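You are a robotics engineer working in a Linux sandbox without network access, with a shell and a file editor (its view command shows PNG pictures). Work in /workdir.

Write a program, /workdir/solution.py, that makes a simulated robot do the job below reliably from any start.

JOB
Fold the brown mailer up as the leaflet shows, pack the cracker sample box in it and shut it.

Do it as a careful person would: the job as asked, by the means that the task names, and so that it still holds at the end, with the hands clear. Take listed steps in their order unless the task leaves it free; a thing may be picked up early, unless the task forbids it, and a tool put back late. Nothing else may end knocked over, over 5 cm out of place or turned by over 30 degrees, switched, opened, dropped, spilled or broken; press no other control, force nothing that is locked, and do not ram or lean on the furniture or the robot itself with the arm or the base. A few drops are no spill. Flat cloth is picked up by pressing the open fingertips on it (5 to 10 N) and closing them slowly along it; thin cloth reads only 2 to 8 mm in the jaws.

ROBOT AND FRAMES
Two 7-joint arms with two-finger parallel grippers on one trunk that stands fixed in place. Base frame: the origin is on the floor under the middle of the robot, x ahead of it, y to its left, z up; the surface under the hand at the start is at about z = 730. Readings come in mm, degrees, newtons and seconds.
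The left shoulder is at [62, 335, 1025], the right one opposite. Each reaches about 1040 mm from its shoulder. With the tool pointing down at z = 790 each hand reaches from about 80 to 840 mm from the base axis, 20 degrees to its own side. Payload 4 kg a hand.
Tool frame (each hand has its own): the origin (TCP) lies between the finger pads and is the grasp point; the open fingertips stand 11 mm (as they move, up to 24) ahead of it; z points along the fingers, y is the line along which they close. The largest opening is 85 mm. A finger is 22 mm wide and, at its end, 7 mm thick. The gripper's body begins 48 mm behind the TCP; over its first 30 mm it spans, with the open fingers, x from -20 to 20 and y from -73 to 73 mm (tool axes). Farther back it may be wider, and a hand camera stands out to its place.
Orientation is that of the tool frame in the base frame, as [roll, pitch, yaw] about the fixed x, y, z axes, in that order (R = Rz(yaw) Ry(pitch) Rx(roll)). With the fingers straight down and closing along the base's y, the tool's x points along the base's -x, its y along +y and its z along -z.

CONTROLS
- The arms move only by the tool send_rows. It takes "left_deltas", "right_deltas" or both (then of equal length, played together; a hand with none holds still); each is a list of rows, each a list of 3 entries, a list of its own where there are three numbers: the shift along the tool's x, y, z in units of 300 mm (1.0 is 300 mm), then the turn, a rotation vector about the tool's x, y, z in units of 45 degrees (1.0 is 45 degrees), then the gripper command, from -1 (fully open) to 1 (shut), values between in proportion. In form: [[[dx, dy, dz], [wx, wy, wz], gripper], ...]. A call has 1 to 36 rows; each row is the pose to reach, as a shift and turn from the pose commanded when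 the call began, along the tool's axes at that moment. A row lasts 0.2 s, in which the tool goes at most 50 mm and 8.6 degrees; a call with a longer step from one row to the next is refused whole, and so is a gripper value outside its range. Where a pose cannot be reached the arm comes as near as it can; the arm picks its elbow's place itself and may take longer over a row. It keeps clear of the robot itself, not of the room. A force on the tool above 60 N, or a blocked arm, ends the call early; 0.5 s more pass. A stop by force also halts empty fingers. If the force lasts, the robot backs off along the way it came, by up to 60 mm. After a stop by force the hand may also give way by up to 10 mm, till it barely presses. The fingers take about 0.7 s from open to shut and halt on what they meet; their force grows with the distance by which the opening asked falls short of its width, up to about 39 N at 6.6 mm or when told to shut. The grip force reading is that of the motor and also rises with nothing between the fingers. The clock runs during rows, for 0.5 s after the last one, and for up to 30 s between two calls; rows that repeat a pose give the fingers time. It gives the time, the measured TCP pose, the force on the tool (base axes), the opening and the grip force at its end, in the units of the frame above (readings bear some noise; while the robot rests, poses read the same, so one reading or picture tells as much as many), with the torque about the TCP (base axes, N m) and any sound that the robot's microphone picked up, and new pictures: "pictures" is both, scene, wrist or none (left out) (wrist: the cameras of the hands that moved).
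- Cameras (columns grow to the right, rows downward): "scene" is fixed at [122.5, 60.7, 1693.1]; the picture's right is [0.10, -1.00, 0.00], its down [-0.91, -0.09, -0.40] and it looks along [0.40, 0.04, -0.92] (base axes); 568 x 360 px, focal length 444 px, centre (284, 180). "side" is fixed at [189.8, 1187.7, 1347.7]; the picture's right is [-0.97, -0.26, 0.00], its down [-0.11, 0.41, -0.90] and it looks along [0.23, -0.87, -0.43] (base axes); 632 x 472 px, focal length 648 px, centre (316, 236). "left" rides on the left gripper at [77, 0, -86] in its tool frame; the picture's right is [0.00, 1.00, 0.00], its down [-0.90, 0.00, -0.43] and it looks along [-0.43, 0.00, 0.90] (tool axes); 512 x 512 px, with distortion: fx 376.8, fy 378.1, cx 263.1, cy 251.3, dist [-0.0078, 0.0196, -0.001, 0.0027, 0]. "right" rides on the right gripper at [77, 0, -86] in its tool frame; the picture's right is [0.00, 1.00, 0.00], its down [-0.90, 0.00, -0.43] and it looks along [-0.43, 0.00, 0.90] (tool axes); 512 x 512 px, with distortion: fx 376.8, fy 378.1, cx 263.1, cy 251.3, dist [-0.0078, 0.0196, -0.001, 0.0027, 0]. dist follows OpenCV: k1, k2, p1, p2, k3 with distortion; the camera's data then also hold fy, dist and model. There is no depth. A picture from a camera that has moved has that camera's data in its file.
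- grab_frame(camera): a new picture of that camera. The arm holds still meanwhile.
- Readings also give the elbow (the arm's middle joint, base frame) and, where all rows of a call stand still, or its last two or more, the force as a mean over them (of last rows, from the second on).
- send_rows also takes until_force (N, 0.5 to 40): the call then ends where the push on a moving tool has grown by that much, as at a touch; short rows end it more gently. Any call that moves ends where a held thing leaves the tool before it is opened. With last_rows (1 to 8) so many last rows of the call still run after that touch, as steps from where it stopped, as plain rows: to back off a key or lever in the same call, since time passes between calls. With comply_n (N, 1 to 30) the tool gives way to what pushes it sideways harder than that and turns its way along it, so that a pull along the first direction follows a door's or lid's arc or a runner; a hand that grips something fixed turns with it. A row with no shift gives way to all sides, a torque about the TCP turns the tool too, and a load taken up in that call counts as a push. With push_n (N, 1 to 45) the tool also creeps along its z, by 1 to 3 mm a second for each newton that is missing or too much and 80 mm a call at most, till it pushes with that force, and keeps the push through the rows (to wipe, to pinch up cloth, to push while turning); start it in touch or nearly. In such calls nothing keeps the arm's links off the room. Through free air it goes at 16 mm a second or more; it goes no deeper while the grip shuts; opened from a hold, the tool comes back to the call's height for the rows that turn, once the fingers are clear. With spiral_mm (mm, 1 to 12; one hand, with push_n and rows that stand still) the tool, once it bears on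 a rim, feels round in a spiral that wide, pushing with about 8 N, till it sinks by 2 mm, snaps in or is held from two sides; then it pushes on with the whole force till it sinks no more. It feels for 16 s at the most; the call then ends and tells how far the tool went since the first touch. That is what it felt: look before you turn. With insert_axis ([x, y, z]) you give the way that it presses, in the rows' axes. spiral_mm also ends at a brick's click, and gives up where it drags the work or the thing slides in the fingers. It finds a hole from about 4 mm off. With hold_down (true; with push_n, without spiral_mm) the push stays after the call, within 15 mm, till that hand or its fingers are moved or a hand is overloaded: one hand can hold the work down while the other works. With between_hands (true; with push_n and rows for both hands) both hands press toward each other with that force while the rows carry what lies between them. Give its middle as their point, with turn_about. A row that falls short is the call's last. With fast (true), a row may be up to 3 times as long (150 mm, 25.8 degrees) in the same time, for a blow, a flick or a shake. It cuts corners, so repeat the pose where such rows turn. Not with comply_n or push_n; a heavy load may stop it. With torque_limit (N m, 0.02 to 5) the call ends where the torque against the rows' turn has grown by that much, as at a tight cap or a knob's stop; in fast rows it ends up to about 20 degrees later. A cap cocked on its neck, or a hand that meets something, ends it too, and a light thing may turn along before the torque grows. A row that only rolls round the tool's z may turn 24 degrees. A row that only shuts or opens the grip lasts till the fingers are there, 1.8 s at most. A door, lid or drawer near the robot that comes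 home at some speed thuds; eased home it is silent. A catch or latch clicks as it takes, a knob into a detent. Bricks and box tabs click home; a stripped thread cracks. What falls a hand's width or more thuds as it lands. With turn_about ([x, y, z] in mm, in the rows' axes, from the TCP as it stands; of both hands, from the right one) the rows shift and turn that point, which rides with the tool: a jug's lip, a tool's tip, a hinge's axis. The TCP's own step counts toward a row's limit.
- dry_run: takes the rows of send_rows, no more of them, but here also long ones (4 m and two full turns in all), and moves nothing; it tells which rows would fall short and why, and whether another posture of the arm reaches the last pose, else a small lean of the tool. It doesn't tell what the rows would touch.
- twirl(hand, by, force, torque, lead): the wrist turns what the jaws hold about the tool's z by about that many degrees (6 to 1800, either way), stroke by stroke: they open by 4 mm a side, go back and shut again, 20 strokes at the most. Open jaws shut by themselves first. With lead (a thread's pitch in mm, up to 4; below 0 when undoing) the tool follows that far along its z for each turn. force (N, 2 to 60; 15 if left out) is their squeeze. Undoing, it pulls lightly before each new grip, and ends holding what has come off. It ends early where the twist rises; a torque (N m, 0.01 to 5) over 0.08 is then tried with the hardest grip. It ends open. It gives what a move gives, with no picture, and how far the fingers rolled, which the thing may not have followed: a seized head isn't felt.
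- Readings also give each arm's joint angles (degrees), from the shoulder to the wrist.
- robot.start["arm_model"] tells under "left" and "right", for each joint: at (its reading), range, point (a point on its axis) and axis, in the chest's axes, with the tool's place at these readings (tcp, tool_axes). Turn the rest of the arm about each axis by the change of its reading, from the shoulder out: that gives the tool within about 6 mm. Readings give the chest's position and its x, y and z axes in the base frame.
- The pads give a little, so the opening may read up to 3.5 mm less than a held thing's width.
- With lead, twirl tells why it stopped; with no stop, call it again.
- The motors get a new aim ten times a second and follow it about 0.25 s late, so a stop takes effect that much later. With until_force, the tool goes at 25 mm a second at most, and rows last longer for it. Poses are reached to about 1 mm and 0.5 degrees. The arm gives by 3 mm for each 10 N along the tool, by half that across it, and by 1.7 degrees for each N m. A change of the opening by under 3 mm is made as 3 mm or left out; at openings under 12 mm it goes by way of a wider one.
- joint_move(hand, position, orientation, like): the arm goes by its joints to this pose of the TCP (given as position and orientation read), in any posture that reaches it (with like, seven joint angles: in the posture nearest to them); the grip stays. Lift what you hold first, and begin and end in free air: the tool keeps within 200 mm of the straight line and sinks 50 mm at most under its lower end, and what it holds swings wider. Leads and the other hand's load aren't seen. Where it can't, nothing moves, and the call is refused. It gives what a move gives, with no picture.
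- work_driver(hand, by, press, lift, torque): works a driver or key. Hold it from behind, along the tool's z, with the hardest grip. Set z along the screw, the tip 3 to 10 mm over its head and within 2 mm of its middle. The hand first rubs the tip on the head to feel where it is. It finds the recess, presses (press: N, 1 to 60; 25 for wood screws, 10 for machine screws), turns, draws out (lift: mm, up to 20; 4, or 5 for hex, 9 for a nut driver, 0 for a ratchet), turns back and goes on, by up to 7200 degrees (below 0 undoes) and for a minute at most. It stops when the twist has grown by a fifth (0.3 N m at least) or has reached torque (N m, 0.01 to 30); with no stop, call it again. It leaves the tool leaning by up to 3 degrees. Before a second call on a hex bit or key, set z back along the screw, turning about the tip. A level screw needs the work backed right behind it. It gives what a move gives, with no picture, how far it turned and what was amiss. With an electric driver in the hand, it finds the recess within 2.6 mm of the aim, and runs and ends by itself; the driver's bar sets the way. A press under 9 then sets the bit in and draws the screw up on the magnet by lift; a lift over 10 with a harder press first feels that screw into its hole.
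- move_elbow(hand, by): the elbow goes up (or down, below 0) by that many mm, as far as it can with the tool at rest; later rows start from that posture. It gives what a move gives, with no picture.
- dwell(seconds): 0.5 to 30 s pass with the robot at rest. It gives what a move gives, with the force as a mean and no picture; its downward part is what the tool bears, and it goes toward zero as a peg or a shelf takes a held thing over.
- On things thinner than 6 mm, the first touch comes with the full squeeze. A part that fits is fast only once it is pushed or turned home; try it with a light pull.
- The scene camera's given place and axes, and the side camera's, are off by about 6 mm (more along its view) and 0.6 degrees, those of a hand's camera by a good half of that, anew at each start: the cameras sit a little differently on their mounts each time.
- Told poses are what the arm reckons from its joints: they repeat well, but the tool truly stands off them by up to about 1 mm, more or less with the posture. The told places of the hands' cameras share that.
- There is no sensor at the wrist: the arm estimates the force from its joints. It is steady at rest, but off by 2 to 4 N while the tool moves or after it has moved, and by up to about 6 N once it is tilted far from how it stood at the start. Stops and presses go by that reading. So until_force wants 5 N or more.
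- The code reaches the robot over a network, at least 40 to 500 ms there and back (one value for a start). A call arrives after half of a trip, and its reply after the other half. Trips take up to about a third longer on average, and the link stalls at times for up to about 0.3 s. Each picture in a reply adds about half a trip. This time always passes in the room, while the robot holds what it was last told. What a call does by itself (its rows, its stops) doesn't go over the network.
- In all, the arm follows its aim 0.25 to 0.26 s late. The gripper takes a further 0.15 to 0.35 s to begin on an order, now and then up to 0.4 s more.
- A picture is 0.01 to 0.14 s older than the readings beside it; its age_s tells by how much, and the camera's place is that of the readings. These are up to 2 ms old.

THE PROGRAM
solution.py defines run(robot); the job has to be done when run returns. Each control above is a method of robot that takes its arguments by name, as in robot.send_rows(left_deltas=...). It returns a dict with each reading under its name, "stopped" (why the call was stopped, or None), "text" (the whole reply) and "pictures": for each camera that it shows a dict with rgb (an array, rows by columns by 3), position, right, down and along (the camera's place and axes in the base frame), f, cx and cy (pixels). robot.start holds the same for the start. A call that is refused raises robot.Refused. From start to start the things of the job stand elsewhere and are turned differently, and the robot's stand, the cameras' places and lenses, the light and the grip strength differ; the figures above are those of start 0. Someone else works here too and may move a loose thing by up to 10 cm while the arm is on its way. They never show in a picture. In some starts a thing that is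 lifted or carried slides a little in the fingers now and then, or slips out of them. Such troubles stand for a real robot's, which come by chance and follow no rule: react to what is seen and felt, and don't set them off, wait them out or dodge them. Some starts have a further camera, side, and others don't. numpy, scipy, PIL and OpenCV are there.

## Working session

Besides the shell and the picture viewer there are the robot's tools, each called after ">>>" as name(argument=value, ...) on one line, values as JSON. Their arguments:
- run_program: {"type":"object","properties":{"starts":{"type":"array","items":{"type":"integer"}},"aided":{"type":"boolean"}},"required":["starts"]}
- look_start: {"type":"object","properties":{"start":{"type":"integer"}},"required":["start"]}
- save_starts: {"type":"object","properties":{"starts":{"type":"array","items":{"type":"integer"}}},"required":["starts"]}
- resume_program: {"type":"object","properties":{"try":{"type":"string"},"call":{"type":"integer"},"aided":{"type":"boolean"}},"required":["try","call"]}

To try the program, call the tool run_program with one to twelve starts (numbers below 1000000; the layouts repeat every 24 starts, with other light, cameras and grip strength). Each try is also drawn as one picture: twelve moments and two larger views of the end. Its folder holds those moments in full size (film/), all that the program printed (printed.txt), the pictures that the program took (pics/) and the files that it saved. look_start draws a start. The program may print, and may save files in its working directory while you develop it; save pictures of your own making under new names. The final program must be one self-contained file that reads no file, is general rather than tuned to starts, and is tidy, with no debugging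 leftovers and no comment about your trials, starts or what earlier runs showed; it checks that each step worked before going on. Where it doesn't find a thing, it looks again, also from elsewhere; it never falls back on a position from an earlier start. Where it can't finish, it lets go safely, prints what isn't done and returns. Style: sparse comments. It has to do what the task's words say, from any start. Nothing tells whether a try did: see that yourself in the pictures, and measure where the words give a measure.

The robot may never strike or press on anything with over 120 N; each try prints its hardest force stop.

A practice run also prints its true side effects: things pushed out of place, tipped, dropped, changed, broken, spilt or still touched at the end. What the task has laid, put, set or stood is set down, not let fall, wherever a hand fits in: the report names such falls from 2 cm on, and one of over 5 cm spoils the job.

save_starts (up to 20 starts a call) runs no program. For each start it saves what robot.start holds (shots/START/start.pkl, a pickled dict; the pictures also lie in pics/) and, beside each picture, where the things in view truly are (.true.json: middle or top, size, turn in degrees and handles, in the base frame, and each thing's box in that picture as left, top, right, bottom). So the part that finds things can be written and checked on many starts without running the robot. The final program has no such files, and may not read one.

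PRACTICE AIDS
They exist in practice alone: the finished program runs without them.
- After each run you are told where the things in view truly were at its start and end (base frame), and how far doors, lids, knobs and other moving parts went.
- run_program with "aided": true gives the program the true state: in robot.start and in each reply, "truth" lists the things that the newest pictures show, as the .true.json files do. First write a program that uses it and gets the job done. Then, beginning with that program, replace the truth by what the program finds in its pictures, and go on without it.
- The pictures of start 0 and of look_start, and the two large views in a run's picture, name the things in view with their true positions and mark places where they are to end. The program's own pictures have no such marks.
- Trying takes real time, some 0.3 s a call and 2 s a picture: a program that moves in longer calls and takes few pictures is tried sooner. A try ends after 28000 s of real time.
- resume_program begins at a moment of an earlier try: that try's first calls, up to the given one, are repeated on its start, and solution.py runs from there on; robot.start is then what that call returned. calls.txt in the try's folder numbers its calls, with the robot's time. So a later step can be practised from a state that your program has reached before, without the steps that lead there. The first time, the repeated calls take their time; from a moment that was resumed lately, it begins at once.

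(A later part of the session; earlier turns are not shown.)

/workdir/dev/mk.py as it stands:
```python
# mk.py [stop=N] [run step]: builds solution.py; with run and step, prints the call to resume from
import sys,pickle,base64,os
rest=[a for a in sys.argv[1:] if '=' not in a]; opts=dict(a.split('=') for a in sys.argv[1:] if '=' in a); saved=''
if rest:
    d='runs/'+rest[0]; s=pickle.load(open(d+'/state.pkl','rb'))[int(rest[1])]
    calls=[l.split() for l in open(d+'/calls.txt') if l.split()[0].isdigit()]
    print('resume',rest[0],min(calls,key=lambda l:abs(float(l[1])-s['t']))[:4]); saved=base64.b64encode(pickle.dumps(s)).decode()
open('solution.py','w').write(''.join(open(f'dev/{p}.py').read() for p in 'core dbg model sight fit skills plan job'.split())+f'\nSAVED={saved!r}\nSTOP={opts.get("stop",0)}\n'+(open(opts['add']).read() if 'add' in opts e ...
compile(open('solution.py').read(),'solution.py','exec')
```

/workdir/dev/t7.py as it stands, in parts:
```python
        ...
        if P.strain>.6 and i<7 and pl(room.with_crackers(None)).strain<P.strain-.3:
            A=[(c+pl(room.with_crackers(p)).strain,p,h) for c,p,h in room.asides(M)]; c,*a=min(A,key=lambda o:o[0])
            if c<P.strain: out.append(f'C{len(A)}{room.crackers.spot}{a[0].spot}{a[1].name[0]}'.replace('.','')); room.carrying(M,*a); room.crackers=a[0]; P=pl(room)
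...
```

```bash
cd /workdir && cat dev/skills.py
```

```text
# Each fold is a list of moves for a working and a holding hand, in the frame of the mailer's floor:
# x to its right, y toward the lid, z above the table. The creases spring back, so all are bent far past square.
WORK, HOLD = 0, 1
GRASP_HEIGHT, GRASP_GAP = 25.0, 51.0
RIGHT = np.array([1.0, 0.0, 0.0])
Move = namedtuple('Move', 'role poses step wait expect')


def work(*poses, step=25, wait=0.0, expect=None):
    return Move(WORK, poses, step, wait, expect)


def hold(*poses, step=25, wait=0.0, expect=None):
    return Move(HOLD, poses, step, wait, expect)


def flipped(moves, *roles):
    """The same moves with these hands rolled by half a turn."""
    return [move._replace(poses=[pose._replace(R=pose.R * [-1, -1, 1]) for pose in move.poses]) if move.role in roles else move
            for move in moves]


def raised(pose, height, gap=None):
    return Pose(pose.p + height * UP, pose.R, gap or pose.gap)


def tool(back, camera):
    return np.column_stack([camera, np.cross(camera, back), -back])


def lid_axes(mailer=None, rise=None):
    """Hinge of the lid, the way along it and its inward normal."""
    back = 90 if mailer is None else mailer['back']
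    rise = 180 - back - mailer['lid'] if rise is None else rise
    return np.array([0, 61.4 + 52.7 * cos(back), 54]), np.array([0, -cos(rise), sin(rise)]), np.array([0, -sin(rise), -cos(rise)])


def floor_press(x, y, toward, lean, gap, force):
    return tip([x, y, CARD], attitude(toward, lean), gap, (11, 0), -force * UP)


def brim_press(s, force):
    """Both fingertips on top of a side wall, clear of the lid."""
    return tip([s * 98.4, 0, 55.6], attitude(90 - 90 * s, 20), 85, (-5, 0), -force * UP)


def held_down(press, moves):
    return [hold(raised(press, 72)), hold(raised(press, 9), step=35), hold(raised(press, 0), press, step=8),
            *moves, hold(raised(press, 8), raised(press, 72))]


def braced(press, toward, move):
    """A flat panel is lifted by friction on its edge; meanwhile the holding hand draws the card against that push."""
    return [hold(press._replace(force=press.force + 11 * heading(toward)), step=5), move, hold(press, step=5)]


def front_held(moves, s):
    def at(z, gap):
        return tip([s * 38, -61.4, z], attitude(90 - 90 * s, 35), gap)

    return [hold(at(80, 30)), hold(at(34, 30)), hold(at(34, 0), expect='card'), *moves, hold(at(34, 30)), hold(at(80, 30))]


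def fold_front(mailer, effort):
    def before(y, z, lean=-3, force=None, x=0):
        return tip([x, y, z], attitude(-90, lean), 40, (-11, 0), force)

    def edge(angle, push, down=0):
        return before(-61.4 - 53 * cos(angle), 53 * sin(angle), force=push * np.array([0, cos(angle), -sin(angle)]) - down * UP)

    def face(angle, push=0):
        return before(-61.4 - 40 * cos(angle) - 1.3 * sin(angle), 1.3 + 40 * sin(angle) - 1.3 * cos(angle), lean,
                      push * np.array([0, sin(angle), cos(angle)]), -18 * cos(toward))

    push = 23 * effort
    for toward, roles in product((90, 0, 180), ((), (WORK,), (HOLD,), (WORK, HOLD))):
        moves, lean = [], 0 if toward == 90 and WORK not in roles else 28
        press = floor_press(0, 40, toward, 45, 30, 38)
        if mailer['front'] < 22:
            moves += [work(before(-125, 40), before(-124, 12)), work(before(-123, 5), before(-120, 0, force=-4 * UP), step=8),
                      work(edge(0, push - 2, 8), step=6, wait=0.2),
                      *braced(press, -90, work(*[edge(a, push if a < 35 else 16) for a in (4, 8, 14, 20, 26, 32, 40, 48, 56, 64, 70)], step=7))]
        moves += [work(before(-125, 50), before(-122, 11, lean)),
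                  work(before(-105, 13, lean), *[face(a, 8) for a in (50, 70, 90, 110, 130)], face(142, 16), face(153, 22), step=12, wait=4),
                  work(face(130), face(100), face(60), before(-105, 75, lean))]
        yield flipped(held_down(press, moves), *roles)


def lift_lid(mailer, effort):
    def edge(curl, push, down=0):
        angles, lengths = curl * np.array([0.25, 1.25, 1.35]), np.array([52.7, 120, 48])
        return tip([0, 61.4 + lengths @ cos(angles), lengths @ sin(angles)], R, 40, lead,
                   -push * np.array([0, cos(angles[2]), sin(angles[2])]) - down * UP)

    R, lead, push, press = attitude(90, -3), (-11, 0), 16 * effort, floor_press(0, -25, -90, 15, 85, 32 * effort)
    moves = [work(tip([0, 292, 40], R, 40, lead)),
             work(tip([0, 290, 5], R, 40, lead), tip([0, 287, 0], R, 40, lead, -4 * UP), step=10),
             work(edge(0, push, 8), edge(0, push, 8), *[edge(a, push) for a in (1.5, 3, 6, 10)], step=8),
             work(*[edge(a, 12) for a in (20, 30, 40, 48)], step=20, wait=1),
             work(tip([0, 250, 175], R, 40, lead), step=45)]
    for roles in ((), (WORK,), (HOLD,)):
        yield flipped(held_down(press, moves), *roles)


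def fold_back(mailer, effort):
    def fork(out, rise, gap, lean=52, hinge=114.1, pull=0):
        way = np.array([0, cos(rise), sin(rise)])
        return tip([0, hinge, 1.3] + out * way, attitude(camera, lean, 90), gap, force=pull * way)

    def under(y, z, force=None):
        return tip([0, y, z], attitude(camera, 38, 90), 0, (0, 10 * cos(camera)), force)

    def face(angle, push):
        return under(61.4 + 38 * cos(angle) + 1.3 * sin(angle), 1.3 + 38 * sin(angle) - 1.3 * cos(angle), push * np.array([0, -sin(angle), cos(angle)]))

    for camera in (0, 180):
        moves = []
        if mailer['back'] < 25:
            moves += [work(fork(205, 30, 85), fork(148, 27, 85)),
                      work(fork(140, 30, 40), fork(134, 32, 0), step=5, wait=1, expect='card'),
                      work(*[fork(186.7, a, 0, max(87 - a, -3), 61.4, 7) for a in range(35, 96, 10)], step=20, wait=1),
                      work(*[fork(186.7, a, 0, 87 - a, 61.4) for a in (85, 75, 65, 58)], step=35),
                      work(fork(186.7, 58, 0, 29, 61.4)._replace(gap=50)),
                      work(fork(240, 56, 50, 34, 61.4), fork(260, 40, 0, 38, 61.4), step=45)]
        moves += [work(under(260, 80), under(230, 28), under(130, 28), step=45),
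                  work(*[face(a, np.interp(a, [90, 110, 140, 153], [4, 10, 17, 26])) for a in (50, 70, 90, 110, 125, 140, 153)], step=9, wait=5),
                  work(face(110, 0), face(80, 0), under(160, 40), under(260, 60))]
        yield held_down(floor_press(0, -25, -90, 15, 85, 32 * effort), moves)


def fold_ears(mailer, effort, s):
    def behind(angle, end, z=20):
        return tip([s * (95 + 35 * cos(angle) + 15 * sin(angle)), end * (65 - 35 * sin(angle) + 15 * cos(angle)), z], R)

    out = 90 - 90 * s
    R, moves = attitude(out, 25, out - 30 * s), []
    for end, name in ((-1, 'front'), (1, 'back')):
        angle = mailer[f'{SIDES[s]} {name} ear']
        if angle < 50:
            moves += [work(tip([s * 185, end * 115, 75 if not moves else 20], R), tip([s * 185, end * 115, 20], R), tip([s * 128, end * 112, 20], R), step=40)]
        else:
            moves += [work(tip([s * 165, end * 60, 75 if not moves else 20], R), tip([s * 165, end * 60, 20], R), step=40)]
        moves += [work(*[behind(a, end) for a in (-20, 10, 40, 70, 95, 120, 135, 153) if a > min(angle, 80) - 45], step=18, wait=3),
                  work(behind(120, end), behind(90, end), behind(60, end), tip([s * 185, end * 20, 20], R), step=45)]
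    moves += [work(tip([s * 185, 20, 75], R), step=45)]
    for roles in ((), (WORK,), (HOLD,)):
        yield flipped(held_down(floor_press(-s * 20, 0, 180 - out, 25, 30, 25), moves), *roles)


def fold_side(mailer, effort, s):
    def leant(outward, forward=0):
        return spin([0, s, 0], outward) @ attitude(90, forward, -90)

    def outside(x, z, force=None):
        return tip([s * x, 0, z], leant(5), 45, (0, s * 22.5), force)

    def edge(angle, push, down=0):
        return outside(151.3 + 58.2 * cos(angle), 58.2 * sin(angle), -push * np.array([s * cos(angle), 0, sin(angle)]) - down * UP)

    def near(x, z, gap, forward=0):
        return tip([s * x, 25, z], leant(40, forward), gap, (-11, -s * gap / 2))

    def far(z, gap, outward, forward):
        return tip([s * 100, 25, z], leant(outward, forward), gap, (-11, s * gap / 2))

    def astride(z, gap, down=0):
        return tip([s * 95, 25, z], leant(0, 52), gap, (-11, 0), -down * UP)

    side, push, moves = SIDES[s], 21 * effort, []
    if mailer.frame.local(mailer.corners(f'{side} inner'))[:, 2].max() < 22:
        moves += [work(outside(222, 40)),
                  work(outside(219, 5), outside(216, 0, -4 * UP), step=10),
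                  work(edge(0, push, 8), edge(0, push, 8), *[edge(a, push) for a in (4, 8, 14, 22, 30, 40, 50, 60, 70)], step=8, wait=1),
                  work(outside(228, 45), near(226, 16, 0), step=45)]
    moves += [work(near(226, 16, 0), near(192, 16, 0), near(178, 52, 0), near(152, 74, 0), near(130, 80, 0), step=15),
              work(near(112, 65, 44), near(98, 65, 44, 5), near(86, 65, 44, 10), step=10),
              work(near(74, 62, 44, 15), near(66, 59, 44, 20), step=10)]
    moves += [work(far(*shape), step=5, wait=0.2) for shape in ((33, 44, 27, 35), (34, 40, 14, 45), (34, 33, 0, 52), (26, 24, 0, 52), (18, 15, 0, 52))]
    moves += [work(astride(17, 8), wait=1),
              work(*[astride(11, 8, force) for force in (10, 20, 25, 30, 35, 40, 45)], step=2, wait=0.6, expect='click'),
              work(astride(14, 8)), work(astride(14, 8)._replace(gap=30)), work(astride(80, 30))]
    yield held_down(floor_press(0, 0, 90 + 90 * s, 25, 30, 36 * effort), moves)
    yield flipped(held_down(floor_press(0, 0, 90 + 90 * s, 42, 30, 36 * effort), moves), HOLD)


def fold_wing(mailer, effort, s):
    def pinch(angle, gap, back=0):
        out = s * RIGHT * cos(angle) + inward * sin(angle)
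        away = cos(50) * up + sin(50) * out
        return tip(hinge + 87 * s * RIGHT + 84 * up + 32 * out + back * away, tool(away, sin(50) * up - cos(50) * out), gap)

    def fork(x, gap, behind=3):
        return tip(hinge + x * s * RIGHT + 76 * up + (gap / 2 - behind) * inward,
                   tool(cos(70) * up + sin(70) * s * RIGHT, sin(70) * up - cos(70) * s * RIGHT), gap)

    (hinge, up, inward), start, moves = lid_axes(mailer), mailer[f'{SIDES[s]} wing'], []
    if start < 50:
        moves += [work(pinch(start, 60, 45), pinch(start, 60)), work(pinch(start, 0), wait=0.6, expect='card'),
                  work(*[pinch(a, 0) for a in np.linspace(start, 108, 15)], wait=2),
                  work(*[pinch(a, 0) for a in np.linspace(100, 62, 6)]),
                  work(pinch(62, 0)._replace(gap=30)), work(pinch(62, 30, 60), fork(165, 30, 12))]
    moves += [work(fork(150, 30, 12), fork(110, 30, 10), fork(98, 40, 9), fork(88, 44, 8), fork(78, 42, 7), step=10),
              work(fork(72, 36), fork(64, 28), step=8), work(fork(61, 18, 2), fork(60, 11, 1.3), step=4, wait=4),
              work(fork(66, 30), fork(80, 44), fork(110, 44), fork(150, 44), step=10)]
    for roles in ((), (HOLD,)):
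        yield flipped(front_held(moves, -s), *roles)


def fold_tuck(mailer, effort):
    def pinch(angle, gap, back=0):
        out = up * cos(angle) + inward * sin(angle)
        return tip(hinge + 40 * s * RIGHT + 120 * up + (28 + back) * out,
                   tool(cos(50) * out + sin(50) * s * RIGHT, sin(50) * out - cos(50) * s * RIGHT), gap)

    (hinge, up, inward), start = lid_axes(mailer), mailer['tuck']
    for s in SIDES:
        moves = [work(pinch(start, 60, 45), pinch(start, 60)), work(pinch(start, 0), wait=0.6, expect='card'),
                 work(*[pinch(a, 0) for a in np.linspace(start, 100, 14)], wait=3),
                 work(*[pinch(a, 0) for a in np.linspace(92, 60, 5)]),
                 work(pinch(60, 0)._replace(gap=30)), work(pinch(60, 30, 50))]
        for roles in ((), (HOLD,)):
            yield flipped(front_held(moves, -s), *roles)


def shut_lid(mailer, effort):
    def behind(y, z):
        return tip([0, y, z], attitude(90 + 90 * s), 85, (0, -s * 49))

    def lid(rise, along=79, lean=None, push=0):
        (hinge, up, inward), lean = lid_axes(rise=rise), rise + 7 if lean is None else lean
        return tip(hinge + along * up - 1.3 * inward, attitude(90 + 90 * s, lean, 90), 85, (0, -s * (49 if rise > lean else 42.5)), push * inward)

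    def before(x, y, z, camera=-90):
        return tip([s * x, y, z], attitude(camera, 30), 50, (-11, 0))

    def tuck(rise, angle, along=34):
        hinge, up, inward = lid_axes(rise=rise)
        out, normal = up * cos(angle) + inward * sin(angle), inward * cos(angle) - up * sin(angle)
        return before(0, *(hinge + 120 * up + along * out - 1.3 * normal)[1:])._replace(force=np.interp(angle, [55, 100], [0, 18 * effort]) * normal)

    for s in SIDES:
        lowering = [work(behind(185, 130)), work(behind(120, 135), lid(100, 98, 0), lid(85, 95, 0), step=20),
                    work(lid(70, 90, 10), lid(60, 85, 20), lid(50, 80, 30), lid(45, 78, 35), lid(36, 76, 42, 3), lid(27, 78, push=4), step=10, wait=2)]
        yield [*held_down(brim_press(s, 22), lowering),
               hold(before(130, -100, 135, 45 * s - 90), before(0, -100, 135), step=45),
               hold(*[tuck(27, angle) for angle in (30, 50, 65, 80, 95, 108, 118)], step=7, wait=0.4),
               work(lid(22, push=6), step=4), hold(tuck(22, 116, 33), step=5),
               work(lid(18, push=7), step=4), hold(tuck(18, 106, 25), step=5),
               work(lid(15, push=7), step=4), hold(before(0, -75, 72), before(0, -120, 90), step=15),
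               work(*[lid(rise, 80, push=3) for rise in (8, 3, 0, -2, -4)], step=4, wait=3), work(raised(lid(-4, 80), 60), step=15)]


def lay_in(mailer, effort):
    for camera in (0, 180):
        yield set_down(Pose(np.array([0, 0, GRASP_HEIGHT + CARD]), attitude(camera), GRASP_GAP), 66)


def pick_up(pose):
    return [work(raised(pose, 70, 85)), work(raised(pose, 0, 85)), work(pose, wait=0.4, expect='crackers')]


def set_down(pose, height):
    return [work(raised(pose, height), expect='crackers'), work(pose, step=10, expect='ground'),
            work(raised(pose, 0, 64)), work(raised(pose, 70, 64))]


def handles(mailer):
    """Where to take the mailer to slide it: by the front wall while that stands free, else by pressing on a side wall."""
    if mailer['front'] < 60:
        return [tip([s * 125, 0, CARD], attitude(camera), 85, force=-12 * UP) for s in SIDES for camera in (0, 180)]
    if mailer['back'] + mailer['lid'] > 75:
        return [brim_press(s, 12) for s in SIDES]
    return [tip([0, -61.4, 16], attitude(camera)) for camera in (0, 180)]


def slide(handle, spots):
    run, gap = [Frame(*spot).carry(handle) for spot in spots], max(handle.gap, 32)
    return [work(raised(run[0], 62, gap)), work(raised(run[0], 3, gap)), work(run[0], step=3, wait=0.4, expect=None if handle.gap else 'card'),
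            work(*run, step=20, wait=0.4), work(raised(run[-1], 0, gap), wait=0.4), work(raised(run[-1], 62, gap))]
```

```bash
cd /workdir && cat dev/plan.py
```

```text
# Balls that cover a hand: x, y, distance behind the TCP, radius.
HAND_BALLS = np.array([[0, 0, -10, 22], [0, 25, 20, 28], [0, -25, 20, 28], [0, 46, 68, 32], [0, -46, 68, 32], [72, 0, 105, 34],
                       [-20, 0, 110, 40], [35, 0, 150, 56], [0, 0, 225, 60], [0, 0, 309, 75]], float)
TRUNK_FRONT = 165.0
Plan = namedtuple('Plan', 'strain spot moves hands route')


def strain(value, fine, limit):
    """0 where the value is fine, 1 at its limit, and steeply more beyond."""
    return np.maximum((value - fine) / (limit - fine), 0) ** 3


def turned(spots, vectors):
    c, s = cos(spots[..., 2:]), sin(spots[..., 2:])
    x, y, z = np.asarray(vectors).T
    return np.stack([c * x - s * y, s * x + c * y, z + 0 * c], -1)


def placed(spots, points):
    """Points of the mailer's frame as they stand at each spot (x, y, yaw)."""
    return turned(spots, points) + (spots * [1, 1, 0] + TABLE * UP)[..., None, :]


def between(a, b, count):
    change = b - a
    change[..., 2] = wrap(change[..., 2])
    return a[..., None, :] + np.linspace(0, 1, count)[:, None] * change[..., None, :]


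def travel(a, b):
    return np.hypot(np.linalg.norm((b - a)[..., :2], axis=-1), 2 * wrap((b - a)[..., 2]))


def hand_balls(poses):
    return np.array([pose.p + (HAND_BALLS[:, :3] * [1, 1, -1]) @ pose.R.T for pose in poses])


class Room:
    """What is known of the table and the things on it, and where on it each fold can be made."""

    def __init__(self, hands, edges, leaflet, crackers):
        self.hands, self.edges, self.leaflet, self.crackers = hands, edges, leaflet, crackers

    def with_crackers(self, crackers):
        return Room(self.hands, self.edges, self.leaflet, crackers)

    def inland(self, points):
        return (self.edges[:, 3] - points @ self.edges[:, :3].T).min(-1, initial=1000)

    def off_leaflet(self, points):
        """The distance from the leaflet's stand and from the back of the table behind it."""
        x, y, z = np.moveaxis(self.leaflet.local(points), -1, 0)
        stand = np.maximum.reduce([np.abs(x) - 210, z - 265, 0.47 * z - 0.88 * (y + 96)])
        return np.minimum(stand, 125 - y - 0.15 * np.abs(x))

    def on_table(self, points):
        return (self.inland(points) > 0) & (self.off_leaflet(points) > 0)

    def off_crackers(self, points):
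        return (np.abs(self.crackers.local(points)) - [55, 27, 28]).max(-1)

    def clearance(self, points):
        return np.minimum(self.off_leaflet(points), self.off_crackers(points) if self.crackers else np.inf)

    def passes(self, path):
        room = (self.off_leaflet(hand_balls(path)) - HAND_BALLS[:, 3]).min(1)
        return room.min() >= min(15, room[0], room[-1]) - 2

    def crowding(self, mailer, spots):
        """The strain of having the mailer at these spots."""
        rim = placed(spots, mailer.frame.local(mailer.rim(slice(None, None, 7))))
        return (strain(self.clearance(rim).min(-1), 35, 8) + strain(self.inland(placed(spots, PANELS['floor'][3])).min(-1), 25, -10)
                + strain(self.inland(rim).min(-1), 0, -160) + strain(rim[..., 0].min(-1) - TRUNK_FRONT, 35, 8))

    def hemming(self, mailer, spots):
        """The strain of picking the cracker box up beside the mailer at these spots."""
        rim = placed(spots, mailer.frame.local(mailer.rim(slice(None, None, 5))))
        x, y, z = np.moveaxis(np.abs(self.crackers.local(rim)), -1, 0)
        return strain(np.where(z > 70, np.hypot(x, y) - 100, np.maximum(x, y) - 55).min(-1), 25, 0)

    def reaching(self, hand, spots, poses):
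        """The strain of going through these poses of the mailer's frame, for each run of spots."""
        def runs(values):
            return values.reshape(len(spots), -1, 3)

        p, R = np.array([pose.p for pose in poses]), np.array([pose.R for pose in poses])
        wrist, forearm, bend, roll = hand.posture(runs(placed(spots, p)), runs(turned(spots, R[..., 0])), runs(turned(spots, R[..., 2])))
        reach = np.linalg.norm(wrist - hand.shoulder, axis=-1)
        total = (strain(reach.max(1), 630, 725) + strain(reach.min(1), 350, 250) + strain(bend.max(1), 92, 120)
                 + strain(np.abs(roll).max(1), 115, 180) + strain(wrist[..., 0].min(1), 260, 130)
                 + strain(np.linalg.norm((wrist - FOREARM * forearm)[..., :2], axis=-1).min(1), 300, 235))
        pressed = [pose.p for pose in poses if pose.force is not None and pose.force[2] < -35]
        if pressed:
            total += strain(np.linalg.norm(runs(placed(spots, pressed)) - hand.shoulder, axis=-1).max(1), 730, 880)
        soles = [pose.p + s * (pose.gap / 2 + 7) * pose.R[:, 1] for pose in poses for s in (1, -1)
                 if pose.p[2] < 24 and pose.force is not None and pose.force[2] < -3]
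        if soles:
            total += strain(self.inland(runs(placed(spots, soles))).min(1), 25, -3)
        near = total < 3
        room = self.clearance(placed(spots[near], np.vstack(hand_balls(poses)))) - np.tile(HAND_BALLS[:, 3], len(poses))
        total[near] += strain(room.min((1, 2)), 40, 5)
        return total, np.concatenate([wrist, wrist - 160 * forearm], 1)

    def posing(self, hand, poses):
        """The strain of going through these poses of the base frame."""
        return self.with_crackers(None).reaching(hand, np.zeros((1, 1, 3)), [raised(pose, -TABLE) for pose in poses])[0][0]

    def hovering(self, hand, pose):
        """The strain of waiting at this pose: well off the leaflet and the wall, and with the elbow not right above the shoulder."""
        balls = hand_balls([pose])[0]
        return (self.posing(hand, [pose]) + strain((self.off_leaflet(balls) - HAND_BALLS[:, 3]).min(), 160, 40)
                + strain(np.linalg.norm(balls[-1] - hand.shoulder - UPPER_ARM * UP), 400, 270))

    def lookout(self, hand, target):
        poses = [viewpoint(hand, target, *turn) for turn in ((0, 0), (-20, 0), (20, 0), (-20, -15), (10, 35), (40, 25), (-20, 70))]
        return poses[np.argmin([self.hovering(hand, pose) + 0.03 * k for k, pose in enumerate(poses)])]

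    def refuge(self, hand, points):
        """A pose in which this hand leaves the other room to work at these points."""
        limit = max(hand.side * point[1] for point in points)
        poses = [tip([x, hand.side * (limit + aside), TABLE + 300], attitude(hand.side * 90, 5), 85)
                 for x in (260, 320, 390, 460) for aside in (340, 290, 240, 190)]
        return min(poses, key=lambda pose: self.hovering(hand, pose) + strain(hand.side * pose.p[1] - limit, 330, 170))

    def effort(self, spots, moves, hands):
        total, arms = 0, []
        for role, hand in enumerate(hands):
            poses = []
            for pose in (pose for move in moves if move.role == role for pose in move.poses):
                holding = pose.force is not None and pose.force[2] < -7 and pose.p[2] < 35
                if not poses or holding or np.linalg.norm(pose.p - poses[-1].p) + 200 * np.linalg.norm(pose.R - poses[-1].R) > 35:
                    poses.append(pose)
            if poses:
                cost, arm = self.reaching(hand, spots[:, None], poses)
                total, arms = total + cost, arms + [arm]
        if len(arms) == 2:
            near = total < 3
            a, b = (arm[near] for arm in arms)
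            total[near] += strain(np.linalg.norm(a[:, :, None] - b[:, None], axis=-1).min((1, 2)), 200, 130)
            total[near] += strain(hands[0].side * (a[..., 1].mean(1) - b[..., 1].mean(1)), 280, 80)
        return total

    def options(self, spots, variants, workers):
        """For each spot the least strain of any variant with any worker, and which that is."""
        ways = [(moves, (hand, *(other for other in self.hands if other is not hand))) for moves in variants for hand in workers]
        costs = np.array([self.effort(spots, *way) + 0.004 * k for k, way in enumerate(ways)])
        return costs.min(0), [ways[k] for k in costs.argmin(0)]

    def lattice(self, cell, yaws):
        spots = np.array(list(product(range(250, 800, cell), range(-450, 500, cell), yaws)), float)
        centres = spots * [1, 1, 0] + TABLE * UP
        return spots[(self.inland(centres) > 60) & (self.clearance(centres) > 80)]

    def route(self, mailer, goal):
        """The strain and the legs (hand, grip, spots) of sliding the mailer to goal."""
        here = mailer.frame.spot
        vias = np.vstack([between(here, goal, 5)[1:4], self.lattice(50, range(-180, 180, 20))])
        detour = (travel(here, vias) + travel(vias, goal) - travel(here, goal)) / 1000
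        vias, detour = vias[np.argsort(detour)[:500]], np.sort(detour)[:500]
        legs = between(here, vias, 7), between(vias, goal, 7)
        whole = np.concatenate(legs, 1)
        base = detour + np.maximum(self.crowding(mailer, whole).max(1) - self.crowding(mailer, here), 0)
        grips = list(product(self.hands, handles(mailer)))
        both, first, second = (np.array([self.reaching(hand, run, [grip])[0] for hand, grip in grips]) for run in (whole, *legs))
        single, double = base + both.min(0), base + np.maximum(first.min(0), second.min(0)) + 0.3
        if single.min() <= double.min():
            k = single.argmin()
            return single[k], [(*grips[both[:, k].argmin()], [vias[k], goal])]
        k = double.argmin()
        return double[k], [(*grips[first[:, k].argmin()], [vias[k]]), (*grips[second[:, k].argmin()], [goal])]

    def plan(self, mailer, variants, later, packing, shunned=(), bother=0.15):
        """Where and how to make a fold: as the mailer lies if that goes well, else at a spot that also suits the later ones."""
        def shunning(spots):
            return sum(strain(travel(spots, spot), 160, 10) for spot in shunned) + (self.hemming(mailer, spots) if packing else 0)

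        here, workers = mailer.frame.spot, self.pickers() if packing else self.hands
        (cost,), (way,) = self.options(here[None], variants, workers)
        best = Plan(cost + shunning(here), here, *way, [])
        if best.strain < bother + 0.2:
            return best
        spots = self.lattice(30, range(-180, 180, 10))
        crowding = self.crowding(mailer, spots) + shunning(spots)
        spots, crowding = spots[crowding < 1], crowding[crowding < 1]
        costs, ways = self.options(spots, variants, workers)
        short = np.argsort(costs + crowding + travel(here, spots) / 4000)[:400]
        rank, worst = (costs + crowding + travel(here, spots) / 4000)[short], 0
        for others in later:
            worst = np.maximum(worst, self.options(spots[short], others, self.hands)[0])
            rank += np.minimum(worst, 0.4) / 4
        for k in short[np.argsort(rank)[[k for k in (0, 3, 8, 20, 50) if k < len(short)]]]:
            cost, route = self.route(mailer, spots[k])
            best = min(best, Plan(costs[k] + crowding[k] + cost ** 2 + bother, spots[k], *ways[k], route), key=lambda plan: plan.strain)
            if cost < 0.4:
                break
        return best

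    def picking(self, hand, spots):
        """The strain of holding the cracker box along each run of spots."""
        free = self.with_crackers(None)
        return np.min([free.reaching(hand, spots, [Pose(GRASP_HEIGHT * UP, attitude(camera), 85)])[0] for camera in (0, 180)], 0)

    def pickers(self):
        costs = [self.picking(hand, self.crackers.spot[None, None])[0] for hand in self.hands]
        return [hand for hand, cost in zip(self.hands, costs) if cost < min(costs) + 0.3]

    def asides(self, mailer):
        """Scattered places on the fringe of the work for the cracker box, each with its strain and the hand to take it there."""
        here, rim, chosen = self.crackers.spot, mailer.rim(), []
        spots = self.with_crackers(None).lattice(20, self.leaflet.yaw + np.array([0, 90]))
        spots = spots[self.inland(placed(spots, list(product((-55, 55), (-27, 27), [0])))).min(1) > 25]
        for spot in sorted(spots, key=lambda spot: -np.hypot(spot[0] - 560, spot[1])):
            if any(np.linalg.norm((spot - other)[:2]) < 120 for other in chosen):
                continue
            spot[2] = here[2] + wrap(2 * (spot[2] - here[2])) / 2
            run = between(here, spot, 10)
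            cost, hand = min(((self.picking(hand, run[None])[0], hand) for hand in self.hands), key=lambda option: option[0])
            lid = min(self.with_crackers(Frame(*stop)).off_crackers(rim[rim[:, 2] > TABLE + 60]).min(initial=99) for stop in run[1:])
            if cost < 0.5 and lid > 60 and self.with_crackers(Frame(*spot)).off_crackers(rim).min() > 35:
                chosen.append(spot)
                yield cost / 2 + travel(here, spot) / 2500, Frame(*spot), hand

    def carrying(self, mailer, goal, hand):
        """The moves that take the cracker box to goal; into the mailer they go round its lid."""
        x, y, _ = mailer.frame.local(self.crackers.o)
        packing, options = goal is mailer.frame, []
        vias = [[np.copysign(max(abs(x), 230), x), depth, 0] for depth in (y, 0)] if packing and y > 0 else []
        stops = np.array([self.crackers.o, *map(mailer.frame.point, vias), goal.o])
        shares = np.r_[0, np.linalg.norm(np.diff(stops, axis=0), axis=1).cumsum()]
        rim = mailer.rim()
        crossed = rim[np.linalg.norm((rim[:, None] - np.linspace(stops[0], stops[-1]))[..., :2], axis=-1).min(1) < 90]
        floor, height = CARD * packing, min(crossed[:, 2].max(initial=TABLE) - TABLE + 12, 66)
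        for camera, turn in product((0, 180), wrap(goal.yaw - self.crackers.yaw + np.array([0, 180]))):
            run = [Pose(stop + GRASP_HEIGHT * UP, attitude(self.crackers.yaw + camera + turn * share), GRASP_GAP)
                   for stop, share in zip(stops, shares / shares[-1])]
            cost = self.posing(hand, hand.line(run, start=run[0])) + abs(turn) / 1000
            options.append((cost, [*pick_up(run[0]), work(*[raised(pose, floor + height) for pose in run[:-1]], expect='crackers'),
                                   *set_down(raised(run[-1], floor), height)]))
        return min(options, key=lambda option: option[0])[1]
```

```bash
cd /workdir && cat dev/job.py; cat dev/sum.sh dev/st.sh dev/ed.py
```

```text
Step = namedtuple('Step', 'name fold rest least clicks', defaults=[0])


def all_steps():
    """The leaflet's steps, each with the angles at which its creases come to rest and the least that will do."""
    ears, walls, wings = [], [], []
    for s, side in SIDES.items():
        both = f'{side} front ear', f'{side} back ear'
        ears.append(Step(f'turn the {side} ears in', partial(fold_ears, s=s), dict.fromkeys(both, 83), dict.fromkeys(both, 62)))
        walls.append(Step(f'roll the {side} wall over and lock it', partial(fold_side, s=s),
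                          {f'{side} outer': 90, f'{side} top': 86, f'{side} inner': 94} | dict.fromkeys(('front', 'back', *both), 89),
                          {f'{side} outer': 80, f'{side} inner': -20}, clicks=1))
        wings.append(Step(f'bend the {side} wing in', partial(fold_wing, s=s), {f'{side} wing': 96}, {f'{side} wing': 89}))
    return [Step('fold the front wall up', fold_front, {'front': 84, 'left front ear': -20, 'right front ear': -20}, {'front': 68}),
            Step('lift the lid off the table', lift_lid, {'lid': 20}, {'lid': 12}),
            Step('fold the back wall up', fold_back, {'back': 82, 'lid': -30, 'left back ear': -20, 'right back ear': -20}, {'back': 68}),
            *ears, *walls, Step('pack the cracker box', lay_in, {}, {}), *wings,
            Step('bend the tuck flap in', fold_tuck, {'tuck': 56}, {'tuck': 42}),
            Step('shut the lid', shut_lid, {'lid': 90, 'tuck': 90, 'left wing': 90, 'right wing': 90}, {'lid': 84, 'tuck': 80})]


class Job:
    def __init__(self, robot):
        self.rig = Rig(robot)
        self.hands = self.rig.left, self.rig.right
        self.mounts = {name: np.zeros(6) for name in ('scene', 'left', 'right')}
        self.steps, self.mailer, self.room = all_steps(), None, None

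    def look(self):
        self.rig.play({hand: [hand.aim] for hand in self.hands}, pictures='both')
        return [View(name, self.rig.reply['pictures'][name], mount) for name, mount in self.mounts.items()]

    def flight(self, hand, poses):
        """A clear way to the first of these poses, after which the arm also reaches the others."""
        for unwound in False, True:
            if unwound:
                hand.unwind()
            for height in self.mailer.rim()[:, 2].max() - TABLE + 75, 335:
                for path in hand.flights(poses[0], height):
                    if self.room.passes(path) and hand.reaches(hand.line([*path, *poses])):
                        return hand.line(path)
            if hand.aim.p[2] < TABLE + 280:
                return None

    def fly(self, goals):
        """Takes the hands to poses in free air."""
        self.rig.play({hand: self.flight(hand, [goal]) or hand.line(hand.flights(goal, 335)[0]) for hand, goal in goals.items()})
        for hand in goals:
            if hand.wound:
                hand.unwind()

    def survey(self):
        """Finds the blank, calibrates the cameras on its outline, and finds what stands around it."""
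        wide = [View(name, picture, np.zeros(6)) for name, picture in self.rig.reply['pictures'].items()]
        self.room = Room(self.hands, np.zeros((0, 4)), find_leaflet(wide)[0], None)
        self.mailer, share = track(wide, [Mailer({'x': 550, 'y': 0, 'yaw': 0})], (), self.room.on_table)
        steady = []
        for swing, roll, y in [(-20, 70, 0), (10, 35, 200), (0, 0, -150)] * 3:
            target = self.mailer.frame.point([0, 50, 0]) if share > 0.3 else np.array([520, y, TABLE])
            poses = {hand: viewpoint(hand, target, swing, roll) for hand in self.hands}
            self.fly({hand: pose if self.room.hovering(hand, pose) < 0.7 else self.room.lookout(hand, target) for hand, pose in poses.items()})
            views, before = self.look(), self.mailer.frame.spot
            self.mailer, share = track(views, [self.mailer], (), self.room.on_table)
            print('survey',self.mailer.frame.spot,share)  #DEV
            steady = steady * bool(travel(before, self.mailer.frame.spot) < 12) + views if share > 0.3 else []
            wide += views
            if len(steady) >= 9:
                break
        else:
            raise Failed('the flat mailer was not found')
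        self.mailer, share = fit(steady, self.mailer, mounts=list(self.mounts.values()))
        leaflet, score = find_leaflet(wide)
        edges = find_table(wide, self.mailer.frame.o)
        self.room = Room(self.hands, edges[edges[:, :3] @ leaflet.o < edges[:, 3] - 200], leaflet, None)
        report(self,'survey',self.mailer,share,leaflet=score)  #DEV
        if not self.locate_crackers(wide, self.mailer.frame.o, 550):
            self.seek_crackers()

    def locate_crackers(self, views, centre, half):
        grid = ground(centre, half, 5)
        frame, score = find_crackers(views, grid, self.room.on_table(grid))
        report_crackers(self,frame,score)  #DEV
        if score > 0.17:
            self.room.crackers = frame
        return score > 0.17

    def seek_crackers(self, *likely):
        """Looks for the cracker box from near by, at the likely places first and then all over the table."""
        for place in [*likely, *(np.array([x, y, TABLE]) for y in (-300, -100, 100, 300) for x in (400, 650))]:
            hand, other = sorted(self.hands, key=lambda hand: -hand.side * place[1])
            self.fly({hand: self.room.lookout(hand, place), other: self.room.refuge(other, [place])})
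            if self.locate_crackers(self.look(), place, 400):
                return
        raise Failed('the cracker box was not found')

    def measure(self, *guesses):
        """Looks at the mailer, which should stand as in one of the guesses, and gives the views."""
        creases = [name for name in PANELS if name in self.steps[0].least or name in BROAD and self.mailer[name]]
        self.mailer = max(guesses, key=lambda mailer: mailer.rim()[:, 2].max())
        for aside in 0, 0, 120, -120:
            target = guesses[0].frame.point([0, 30, 30]) + [0, aside, 0]
            self.fly({hand: self.room.lookout(hand, target) for hand in self.hands})
            views = self.look()
            found, share = track(views, guesses, creases, self.room.on_table)
            report(self,'measure',found,share,guess=guesses[0].values,before=guesses[-1].values)  #DEV
            if share > 0.55:
                self.mailer = found
                if aside or travel(found.frame.spot, guesses[0].frame.spot) < 60:
                    if self.room.crackers:
                        self.locate_crackers(views, self.room.crackers.o, 200)
                    return views
                guesses = [found]
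        raise Failed('the mailer can no longer be made out')

    def undisturbed(self, hand, picking):
        """Whether the things that this hand is about to touch still lie where they were seen."""
        views, crackers, spot = self.look(), self.room.crackers, self.mailer.frame.spot
        if picking:
            seen = self.locate_crackers([view for view in views if view.name == hand.name], crackers.o, 100)
            if not seen or travel(crackers.spot * [1, 1, 0], self.room.crackers.spot * [1, 1, 0]) > 10 or abs(sin(crackers.yaw - self.room.crackers.yaw)) > 0.2:
                return False
        found, share = track(views, [self.mailer], (), self.room.on_table, sure=0.7)
        report(self,'check',found,share,guess=self.mailer.values)  #DEV
        # The hand hides much of the mailer here, so a doubt that a clear look has not confirmed is dropped.
        if share > 0.35 and travel(found.frame.spot, spot) < 5 or share < 0.6 and any(travel(doubt, spot) < 3 for doubt in self.doubts):
            return True
        self.doubts.append(spot)
        return False

    def act(self, hand, move):
        poses = [hand.pressing(pose) for pose in move.poses]
        for part in [[pose] for pose in poses] if move.expect == 'click' else [poses]:
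            path = hand.line(part, move.step) + part[-1:] * round(move.wait / 0.2)
            if move.expect == 'ground':
                self.rig.play({hand: path}, carrying=True, until_force=7)
                show(self,hand)  #DEV
                return hand.pose.p[2] < poses[-1].p[2] + 12
            if not self.rig.play({hand: path}, carrying=move.expect == 'crackers'):
                print('    wanted give',np.linalg.norm(poses[-1].p-move.poses[-1].p),len(path)); show(self,hand)  #DEV
                return False
            show(self,hand)  #DEV
            if move.expect == 'click' and self.rig.clicks >= 2:
                break
        return {None: True, 'click': self.rig.clicks > 0, 'card': 1 < hand.pose.gap < 9, 'crackers': hand.loaded}[move.expect]

    def perform(self, moves, hands):
        """Plays moves given in the base frame: None if they were not begun, else whether they went as planned."""
        runs = {hand: [pose for move in moves if move.role == role for pose in move.poses] for role, hand in enumerate(hands)}
        for hand in self.hands:
            if not runs.get(hand):
                self.fly({hand: self.room.refuge(hand, [hands[0].aim.p, *(pose.p for pose in runs[hands[0]])])})
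        flights = {hand: self.flight(hand, poses) for hand, poses in runs.items() if poses}
        if not all(flights.values()):
            raise OutOfReach
        for move in moves:
            hand = hands[move.role]
            arrived = hand not in flights or self.rig.play({hand: flights.pop(hand)})
            if arrived and move is moves[0] and not self.undisturbed(hand, any(move.expect == 'crackers' for move in moves)):
                print('DISTURBED')  #DEV
                return None
            if not (arrived and self.act(hand, move)):
                print('ABORT at',[i for i,m in enumerate(moves) if m is move],move.expect)  #DEV
                self.let_go([hand for hand in hands if runs[hand] and hand not in flights])
                return False
        return True

    def let_go(self, hands):
        """Sets down what the hands carry, eases their grip and draws them back."""
        for hand in hands:
            if hand.loaded:
                hand.go(raised(hand.aim, TABLE + GRASP_HEIGHT - hand.aim.p[2]), step=10, carrying=True, until_force=7)
            p, R, gap, _ = hand.pose
            eased = Pose(p + 2 * UP, R, min(gap + 20, 85))
            hand.go(eased, eased, eased)
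            hand.go(eased._replace(p=p - 80 * R[:, 2]), step=20)

    def shift(self, route):
        for hand, handle, spots in route:
            stops = [self.mailer.frame.spot, *spots]
            run = np.vstack([between(a, b, int(travel(a, b) / 15) + 2) for a, b in zip(stops, stops[1:])])
            moved = self.perform(slide(handle, run), (hand,))
            self.measure(self.mailer.moved(run[-1]) if moved else self.mailer)
            if travel(self.mailer.frame.spot, run[-1]) > 30:
                return

    def fold(self, step, plan):
        went = self.perform([move._replace(poses=[self.mailer.frame.carry(pose) for pose in move.poses]) for move in plan.moves], plan.hands)
        folded = self.mailer.changed(step.rest)
        self.measure(*{True: (folded, self.mailer), False: (self.mailer, folded), None: (self.mailer,)}[went])
        return went

    def carry(self, goal, hand):
        """Takes the cracker box to goal, on the table or in the mailer."""
        went = self.perform(self.room.carrying(self.mailer, goal, hand), (hand,))
        if not self.locate_crackers(self.measure(self.mailer), goal.o, 500):
            self.seek_crackers(goal.o, self.room.crackers.o)
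        return went

    def plan(self, effort, shunned, bother):
        mailer, variants = self.mailer, []
        for step in self.steps[:6]:
            variants.append(list(step.fold(mailer, effort)))
            mailer = mailer.changed(step.rest)
        return lambda room: room.plan(self.mailer, variants[0], variants[1:], self.steps[0].fold is lay_in, shunned, bother)

    def cleared_the_way(self, planner, strain_now):
        """Moves the cracker box if the fold then goes much better."""
        if strain_now < 0.6 or self.room.crackers is None or planner(self.room.with_crackers(None)).strain > strain_now - 0.3:
            return False
        cost, place, hand = min(((cost + planner(self.room.with_crackers(place)).strain, place, hand)
                                 for cost, place, hand in self.room.asides(self.mailer)), key=lambda option: option[0], default=[np.inf] * 3)
        print('ASIDE',cost,cost<9 and place.spot)  #DEV
        if cost < strain_now:
            self.carry(place, hand)
        return cost < strain_now

    def done(self, step):
        if step.fold is lay_in:
            return np.all(np.abs(self.mailer.frame.local(self.room.crackers.o))[:2] < [45, 36])
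        return all(self.mailer[name] >= angle for name, angle in step.least.items()) and self.rig.clicks >= step.clicks

    def make(self, step):
        shunned, tries, shifts, self.rig.clicks = [], 0, 0, 0
        for _ in range(16):
            if self.done(step):
                return
            if tries == 4:
                break
            planner = self.plan(min(1 + 0.15 * tries, 1.3), shunned, 0.15 + 0.2 * shifts)
            plan = planner(self.room)
            print(f'PLAN {step.name} try {tries} strain {plan.strain:.2f}',plan.spot,plan.hands[0].name,len(plan.route))  #DEV
            try:
                if step.fold is not lay_in and self.cleared_the_way(planner, plan.strain):
                    continue
                if plan.strain > 3:
                    break
                if plan.route:
                    shifts += 1
                    self.shift(plan.route)
                else:
                    went = self.carry(self.mailer.frame, plan.hands[0]) if step.fold is lay_in else self.fold(step, plan)
                    tries += went is not None
            except OutOfReach:
                print('OUT OF REACH')  #DEV
                shunned.append(plan.spot)
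        raise Failed(f'could not {step.name}')

    def work(self):
        if not resumed(self):  #DEV
            self.survey()
        while self.steps:
            checkpoint(self)  #DEV
            self.make(self.steps[0])
            if self.steps.pop(0).fold is lay_in:
                self.room.crackers = None


def run(robot):
    job = Job(robot)
    try:
        job.work()
        print('The cracker box is packed and the mailer is shut.')
    except (Failed, robot.Refused) as reason:
        print(f'Stopped: {reason}. Not done: {", ".join(step.name for step in job.steps)}.')
        with suppress(robot.Refused):
            job.let_go([hand for hand in job.hands if hand.aim.p[2] < TABLE + 230])
    print('CPU',_t.process_time(),__import__('resource').getrusage(0).ru_maxrss>>10,'MB')  #DEV
#!/bin/bash
# one line per fold attempt
for d in runs/$1_start*; do echo "== $d $(stat -c %y $d/look01.pkl | cut -c12-16)-$(stat -c %y $d/log.txt | cut -c12-16)"; python3 - $d <<'P'
import sys,re
out=[];lo=1;err=0
for l in open(sys.argv[1]+'/log.txt'):
    if l.startswith('CHECKPOINT'): out.append('|'+l.split()[1])
    elif l.startswith('PLAN'): w=l.split(); s=float(w[w.index('strain')+1]); out.append(('>' if w[-1]!='0' else w[-2][0])+(f'{s:.1f}' if s>.5 else ''))
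    elif l.startswith(('ABORT','OUT','ASIDE','DIST','Stopped','CPU','The ')): out.append(l.strip()[:60])
    elif l.startswith('MEASURE'):
        m=re.search(r'\] ([\d.]+)(?: err (\S+) (\S+) (\S+))?',l); lo=min(lo,float(m[1])); err=max(err,*(abs(float(x)) for x in m.groups()[1:])) if m[2] else err
print(' '.join(out),'minshare',lo,'maxerr',err)
P
done
#!/bin/bash
awk "/CHECKPOINT $2 /{p=1} /CHECKPOINT $(($2+1)) /{p=0} p" runs/$1/log.txt | grep -v 'left the tool' | cut -c1-${3:-150}
def sub(f,a,b):
    f='dev/'+f+'.py'; s=open(f).read(); assert s.count(a)==1,(f,s.count(a),a); open(f,'w').write(s.replace(a,b))
def block(f,a,z,b):
    f='dev/'+f+'.py'; s=open(f).read(); i=s.index(a); j=s.index(z,i+1) if z else len(s); open(f,'w').write(s[:i]+b+s[j:])
```

```bash
cd /workdir && export OMP_NUM_THREADS=1 OPENBLAS_NUM_THREADS=1 && sed -i 's/c,\*a=min(A,key=lambda o:o\[0\])/c,*a=min(A,key=lambda o:o[0],default=[1e9])/' dev/t7.py && python3 dev/mk.py && (python3 dev/t7.py 12 13 14 15 16 17 > /tmp/a.txt 2>&1 & python3 dev/t7.py 18 19 20 21 22 23 > /tmp/b.txt 2>&1; wait); cat /tmp/a.txt /tmp/b.txt
```

```text
12 [626.0, 218.0, -154.0] >1[ 640 180 -140]Fl0.4 >1[580 120 -20]ll0.2 >1[580 120 0]Bl0.3 >1[ 640 240 -100]er0.4 >1[ 490 120 -130]el0.3 >1[640 240 -90]sr0.7 >1[610 120 -90]sl0.2 >1[610 150 -90]pl0.1 >1[ 520 90 -100]wr0.2 >1[580 0 -60]wl0.2 tl0.0 >1[490 -60 50]Ll0.3 9s
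13 [623.0, -104.0, -47.0] >1[ 640 0 -170]Fl0.2 lr0.0 >1[520 -90 -20]Bl0.3 >1[670 30 -90]er0.3 el0.0 sr0.2 >1[640 -90 -90]sl0.2 pr0.0 >1[ 580 -30 -130]wr0.2 >1[550 -60 -70]wl0.2 tl0.0 >1[490 -60 50]Ll0.3 5s
14 [611.0, 295.0, -131.0] >1[580 180 -30]Fr0.3 ll0.1 >1[580 120 0]Bl0.2 >1[ 610 240 -100]er0.2 el0.3 >1[ 670 210 -100]sr0.4 >1[610 120 -90]sl0.2 pl0.1 >1[460 60 -90]wr0.2 wl0.0 tr0.3 >1[490 60 130]Lr0.3 5s
15 [547.0, 81.0, -85.0] >2[610 90 -20]Fr0.3 ll0.1 >1[580 0 0]Bl0.2 >1[ 610 120 -100]er0.2 el0.0 >1[ 640 150 -100]sr0.2 >1[610 60 -90]sl0.1 pr0.2 >1[ 520 60 -120]wr0.2 >1[550 -30 -70]wl0.1 tl0.1 >1[490 -30 50]Ll0.4 5s
16 [543.0, 148.0, -44.0] Fr0.1 ll0.2 >1[550 120 0]Bl0.2 >1[460 180 90]el0.2 er0.0 >1[490 0 -90]sr0.5 sl0.2 >1[460 90 -90]pr0.2 wr0.0 wl0.0 tr0.3 >1[520 150 140]Lr0.3 4s
17 [370.0, 137.0, -132.0] >1[ 460 150 -160]Fl0.2 lr0.0 Br0.1 >1[460 180 90]el0.2 er0.0 >1[580 60 -90]sr0.2 sl0.0 pr0.0 >1[ 550 60 -110]wr0.2 >1[550 -30 -70]wl0.1 tl0.1 >1[490 60 130]Lr0.3 5s
264 MB
18 [573.0, 89.0, -156.0] Fl0.0 lr0.3 >1[580 60 0]Bl0.2 >1[610 180 -90]er0.3 el0.1 sr0.1 sl0.3 pl0.0 >1[ 520 90 -110]wr0.2 >1[580 0 -60]wl0.2 tl0.0 >1[490 -60 50]Ll0.3 4s
19 [582.0, 226.0, -148.0] >1[610 90 0]Fr0.2 ll0.0 Bl0.0 >1[610 210 -90]er0.2 el0.1 sr0.2 sl0.3 pl0.0 >1[ 520 90 -120]wr0.2 >1[610 30 -60]wl0.2 tl0.0 >1[490 60 130]Lr0.3 3s
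20 [634.0, -165.0, -66.0] >1[ 610 -60 -180]Fl0.2 lr0.0 >1[640 -30 160]Br0.4 >1[640 -30 -90]er0.2 el0.0 >1[ 640 -30 -100]sr0.2 >1[ 640 -120 -90]sl0.2 pr0.0 >1[ 550 -120 -130]wr0.2 >1[520 -90 -70]wl0.2 tl0.0 >1[ 520 -150 40]Ll0.3 5s
21 [619.0, 154.0, -115.0] >1[ 610 120 -130]Fl0.2 >1[580 30 -10]ll0.3 Bl0.0 >1[ 640 180 -100]er0.2 el0.3 >1[640 150 -90]sr0.3 sl0.3 >1[550 60 -80]pr0.2 >1[460 -30 -90]wr0.2 wl0.0 >1[ 580 60 -120]tr0.2 >1[490 -60 50]Ll0.3 5s
22 [586.0, 89.0, -131.0] Fl0.1 >1[580 0 -10]ll0.2 Bl0.0 >1[640 120 -90]er0.3 el0.0 sr0.0 sl0.1 >1[ 550 60 -110]pr0.2 wr0.0 >1[580 0 -60]wl0.2 tl0.0 >1[490 -60 50]Ll0.3 3s
23 [574.0, 232.0, -123.0] >1[580 150 -30]Fr0.3 ll0.1 >1[640 90 0]Bl0.3 >1[460 60 80]el0.3 >1[ 490 120 -120]el0.5 >1[ 610 180 -130]sr0.9 >1[610 150 -90]sl0.2 pl0.0 >1[460 60 -90]wr0.2 wl0.0 tr0.3 >1[490 60 130]Lr0.3 8s
222 MB
```

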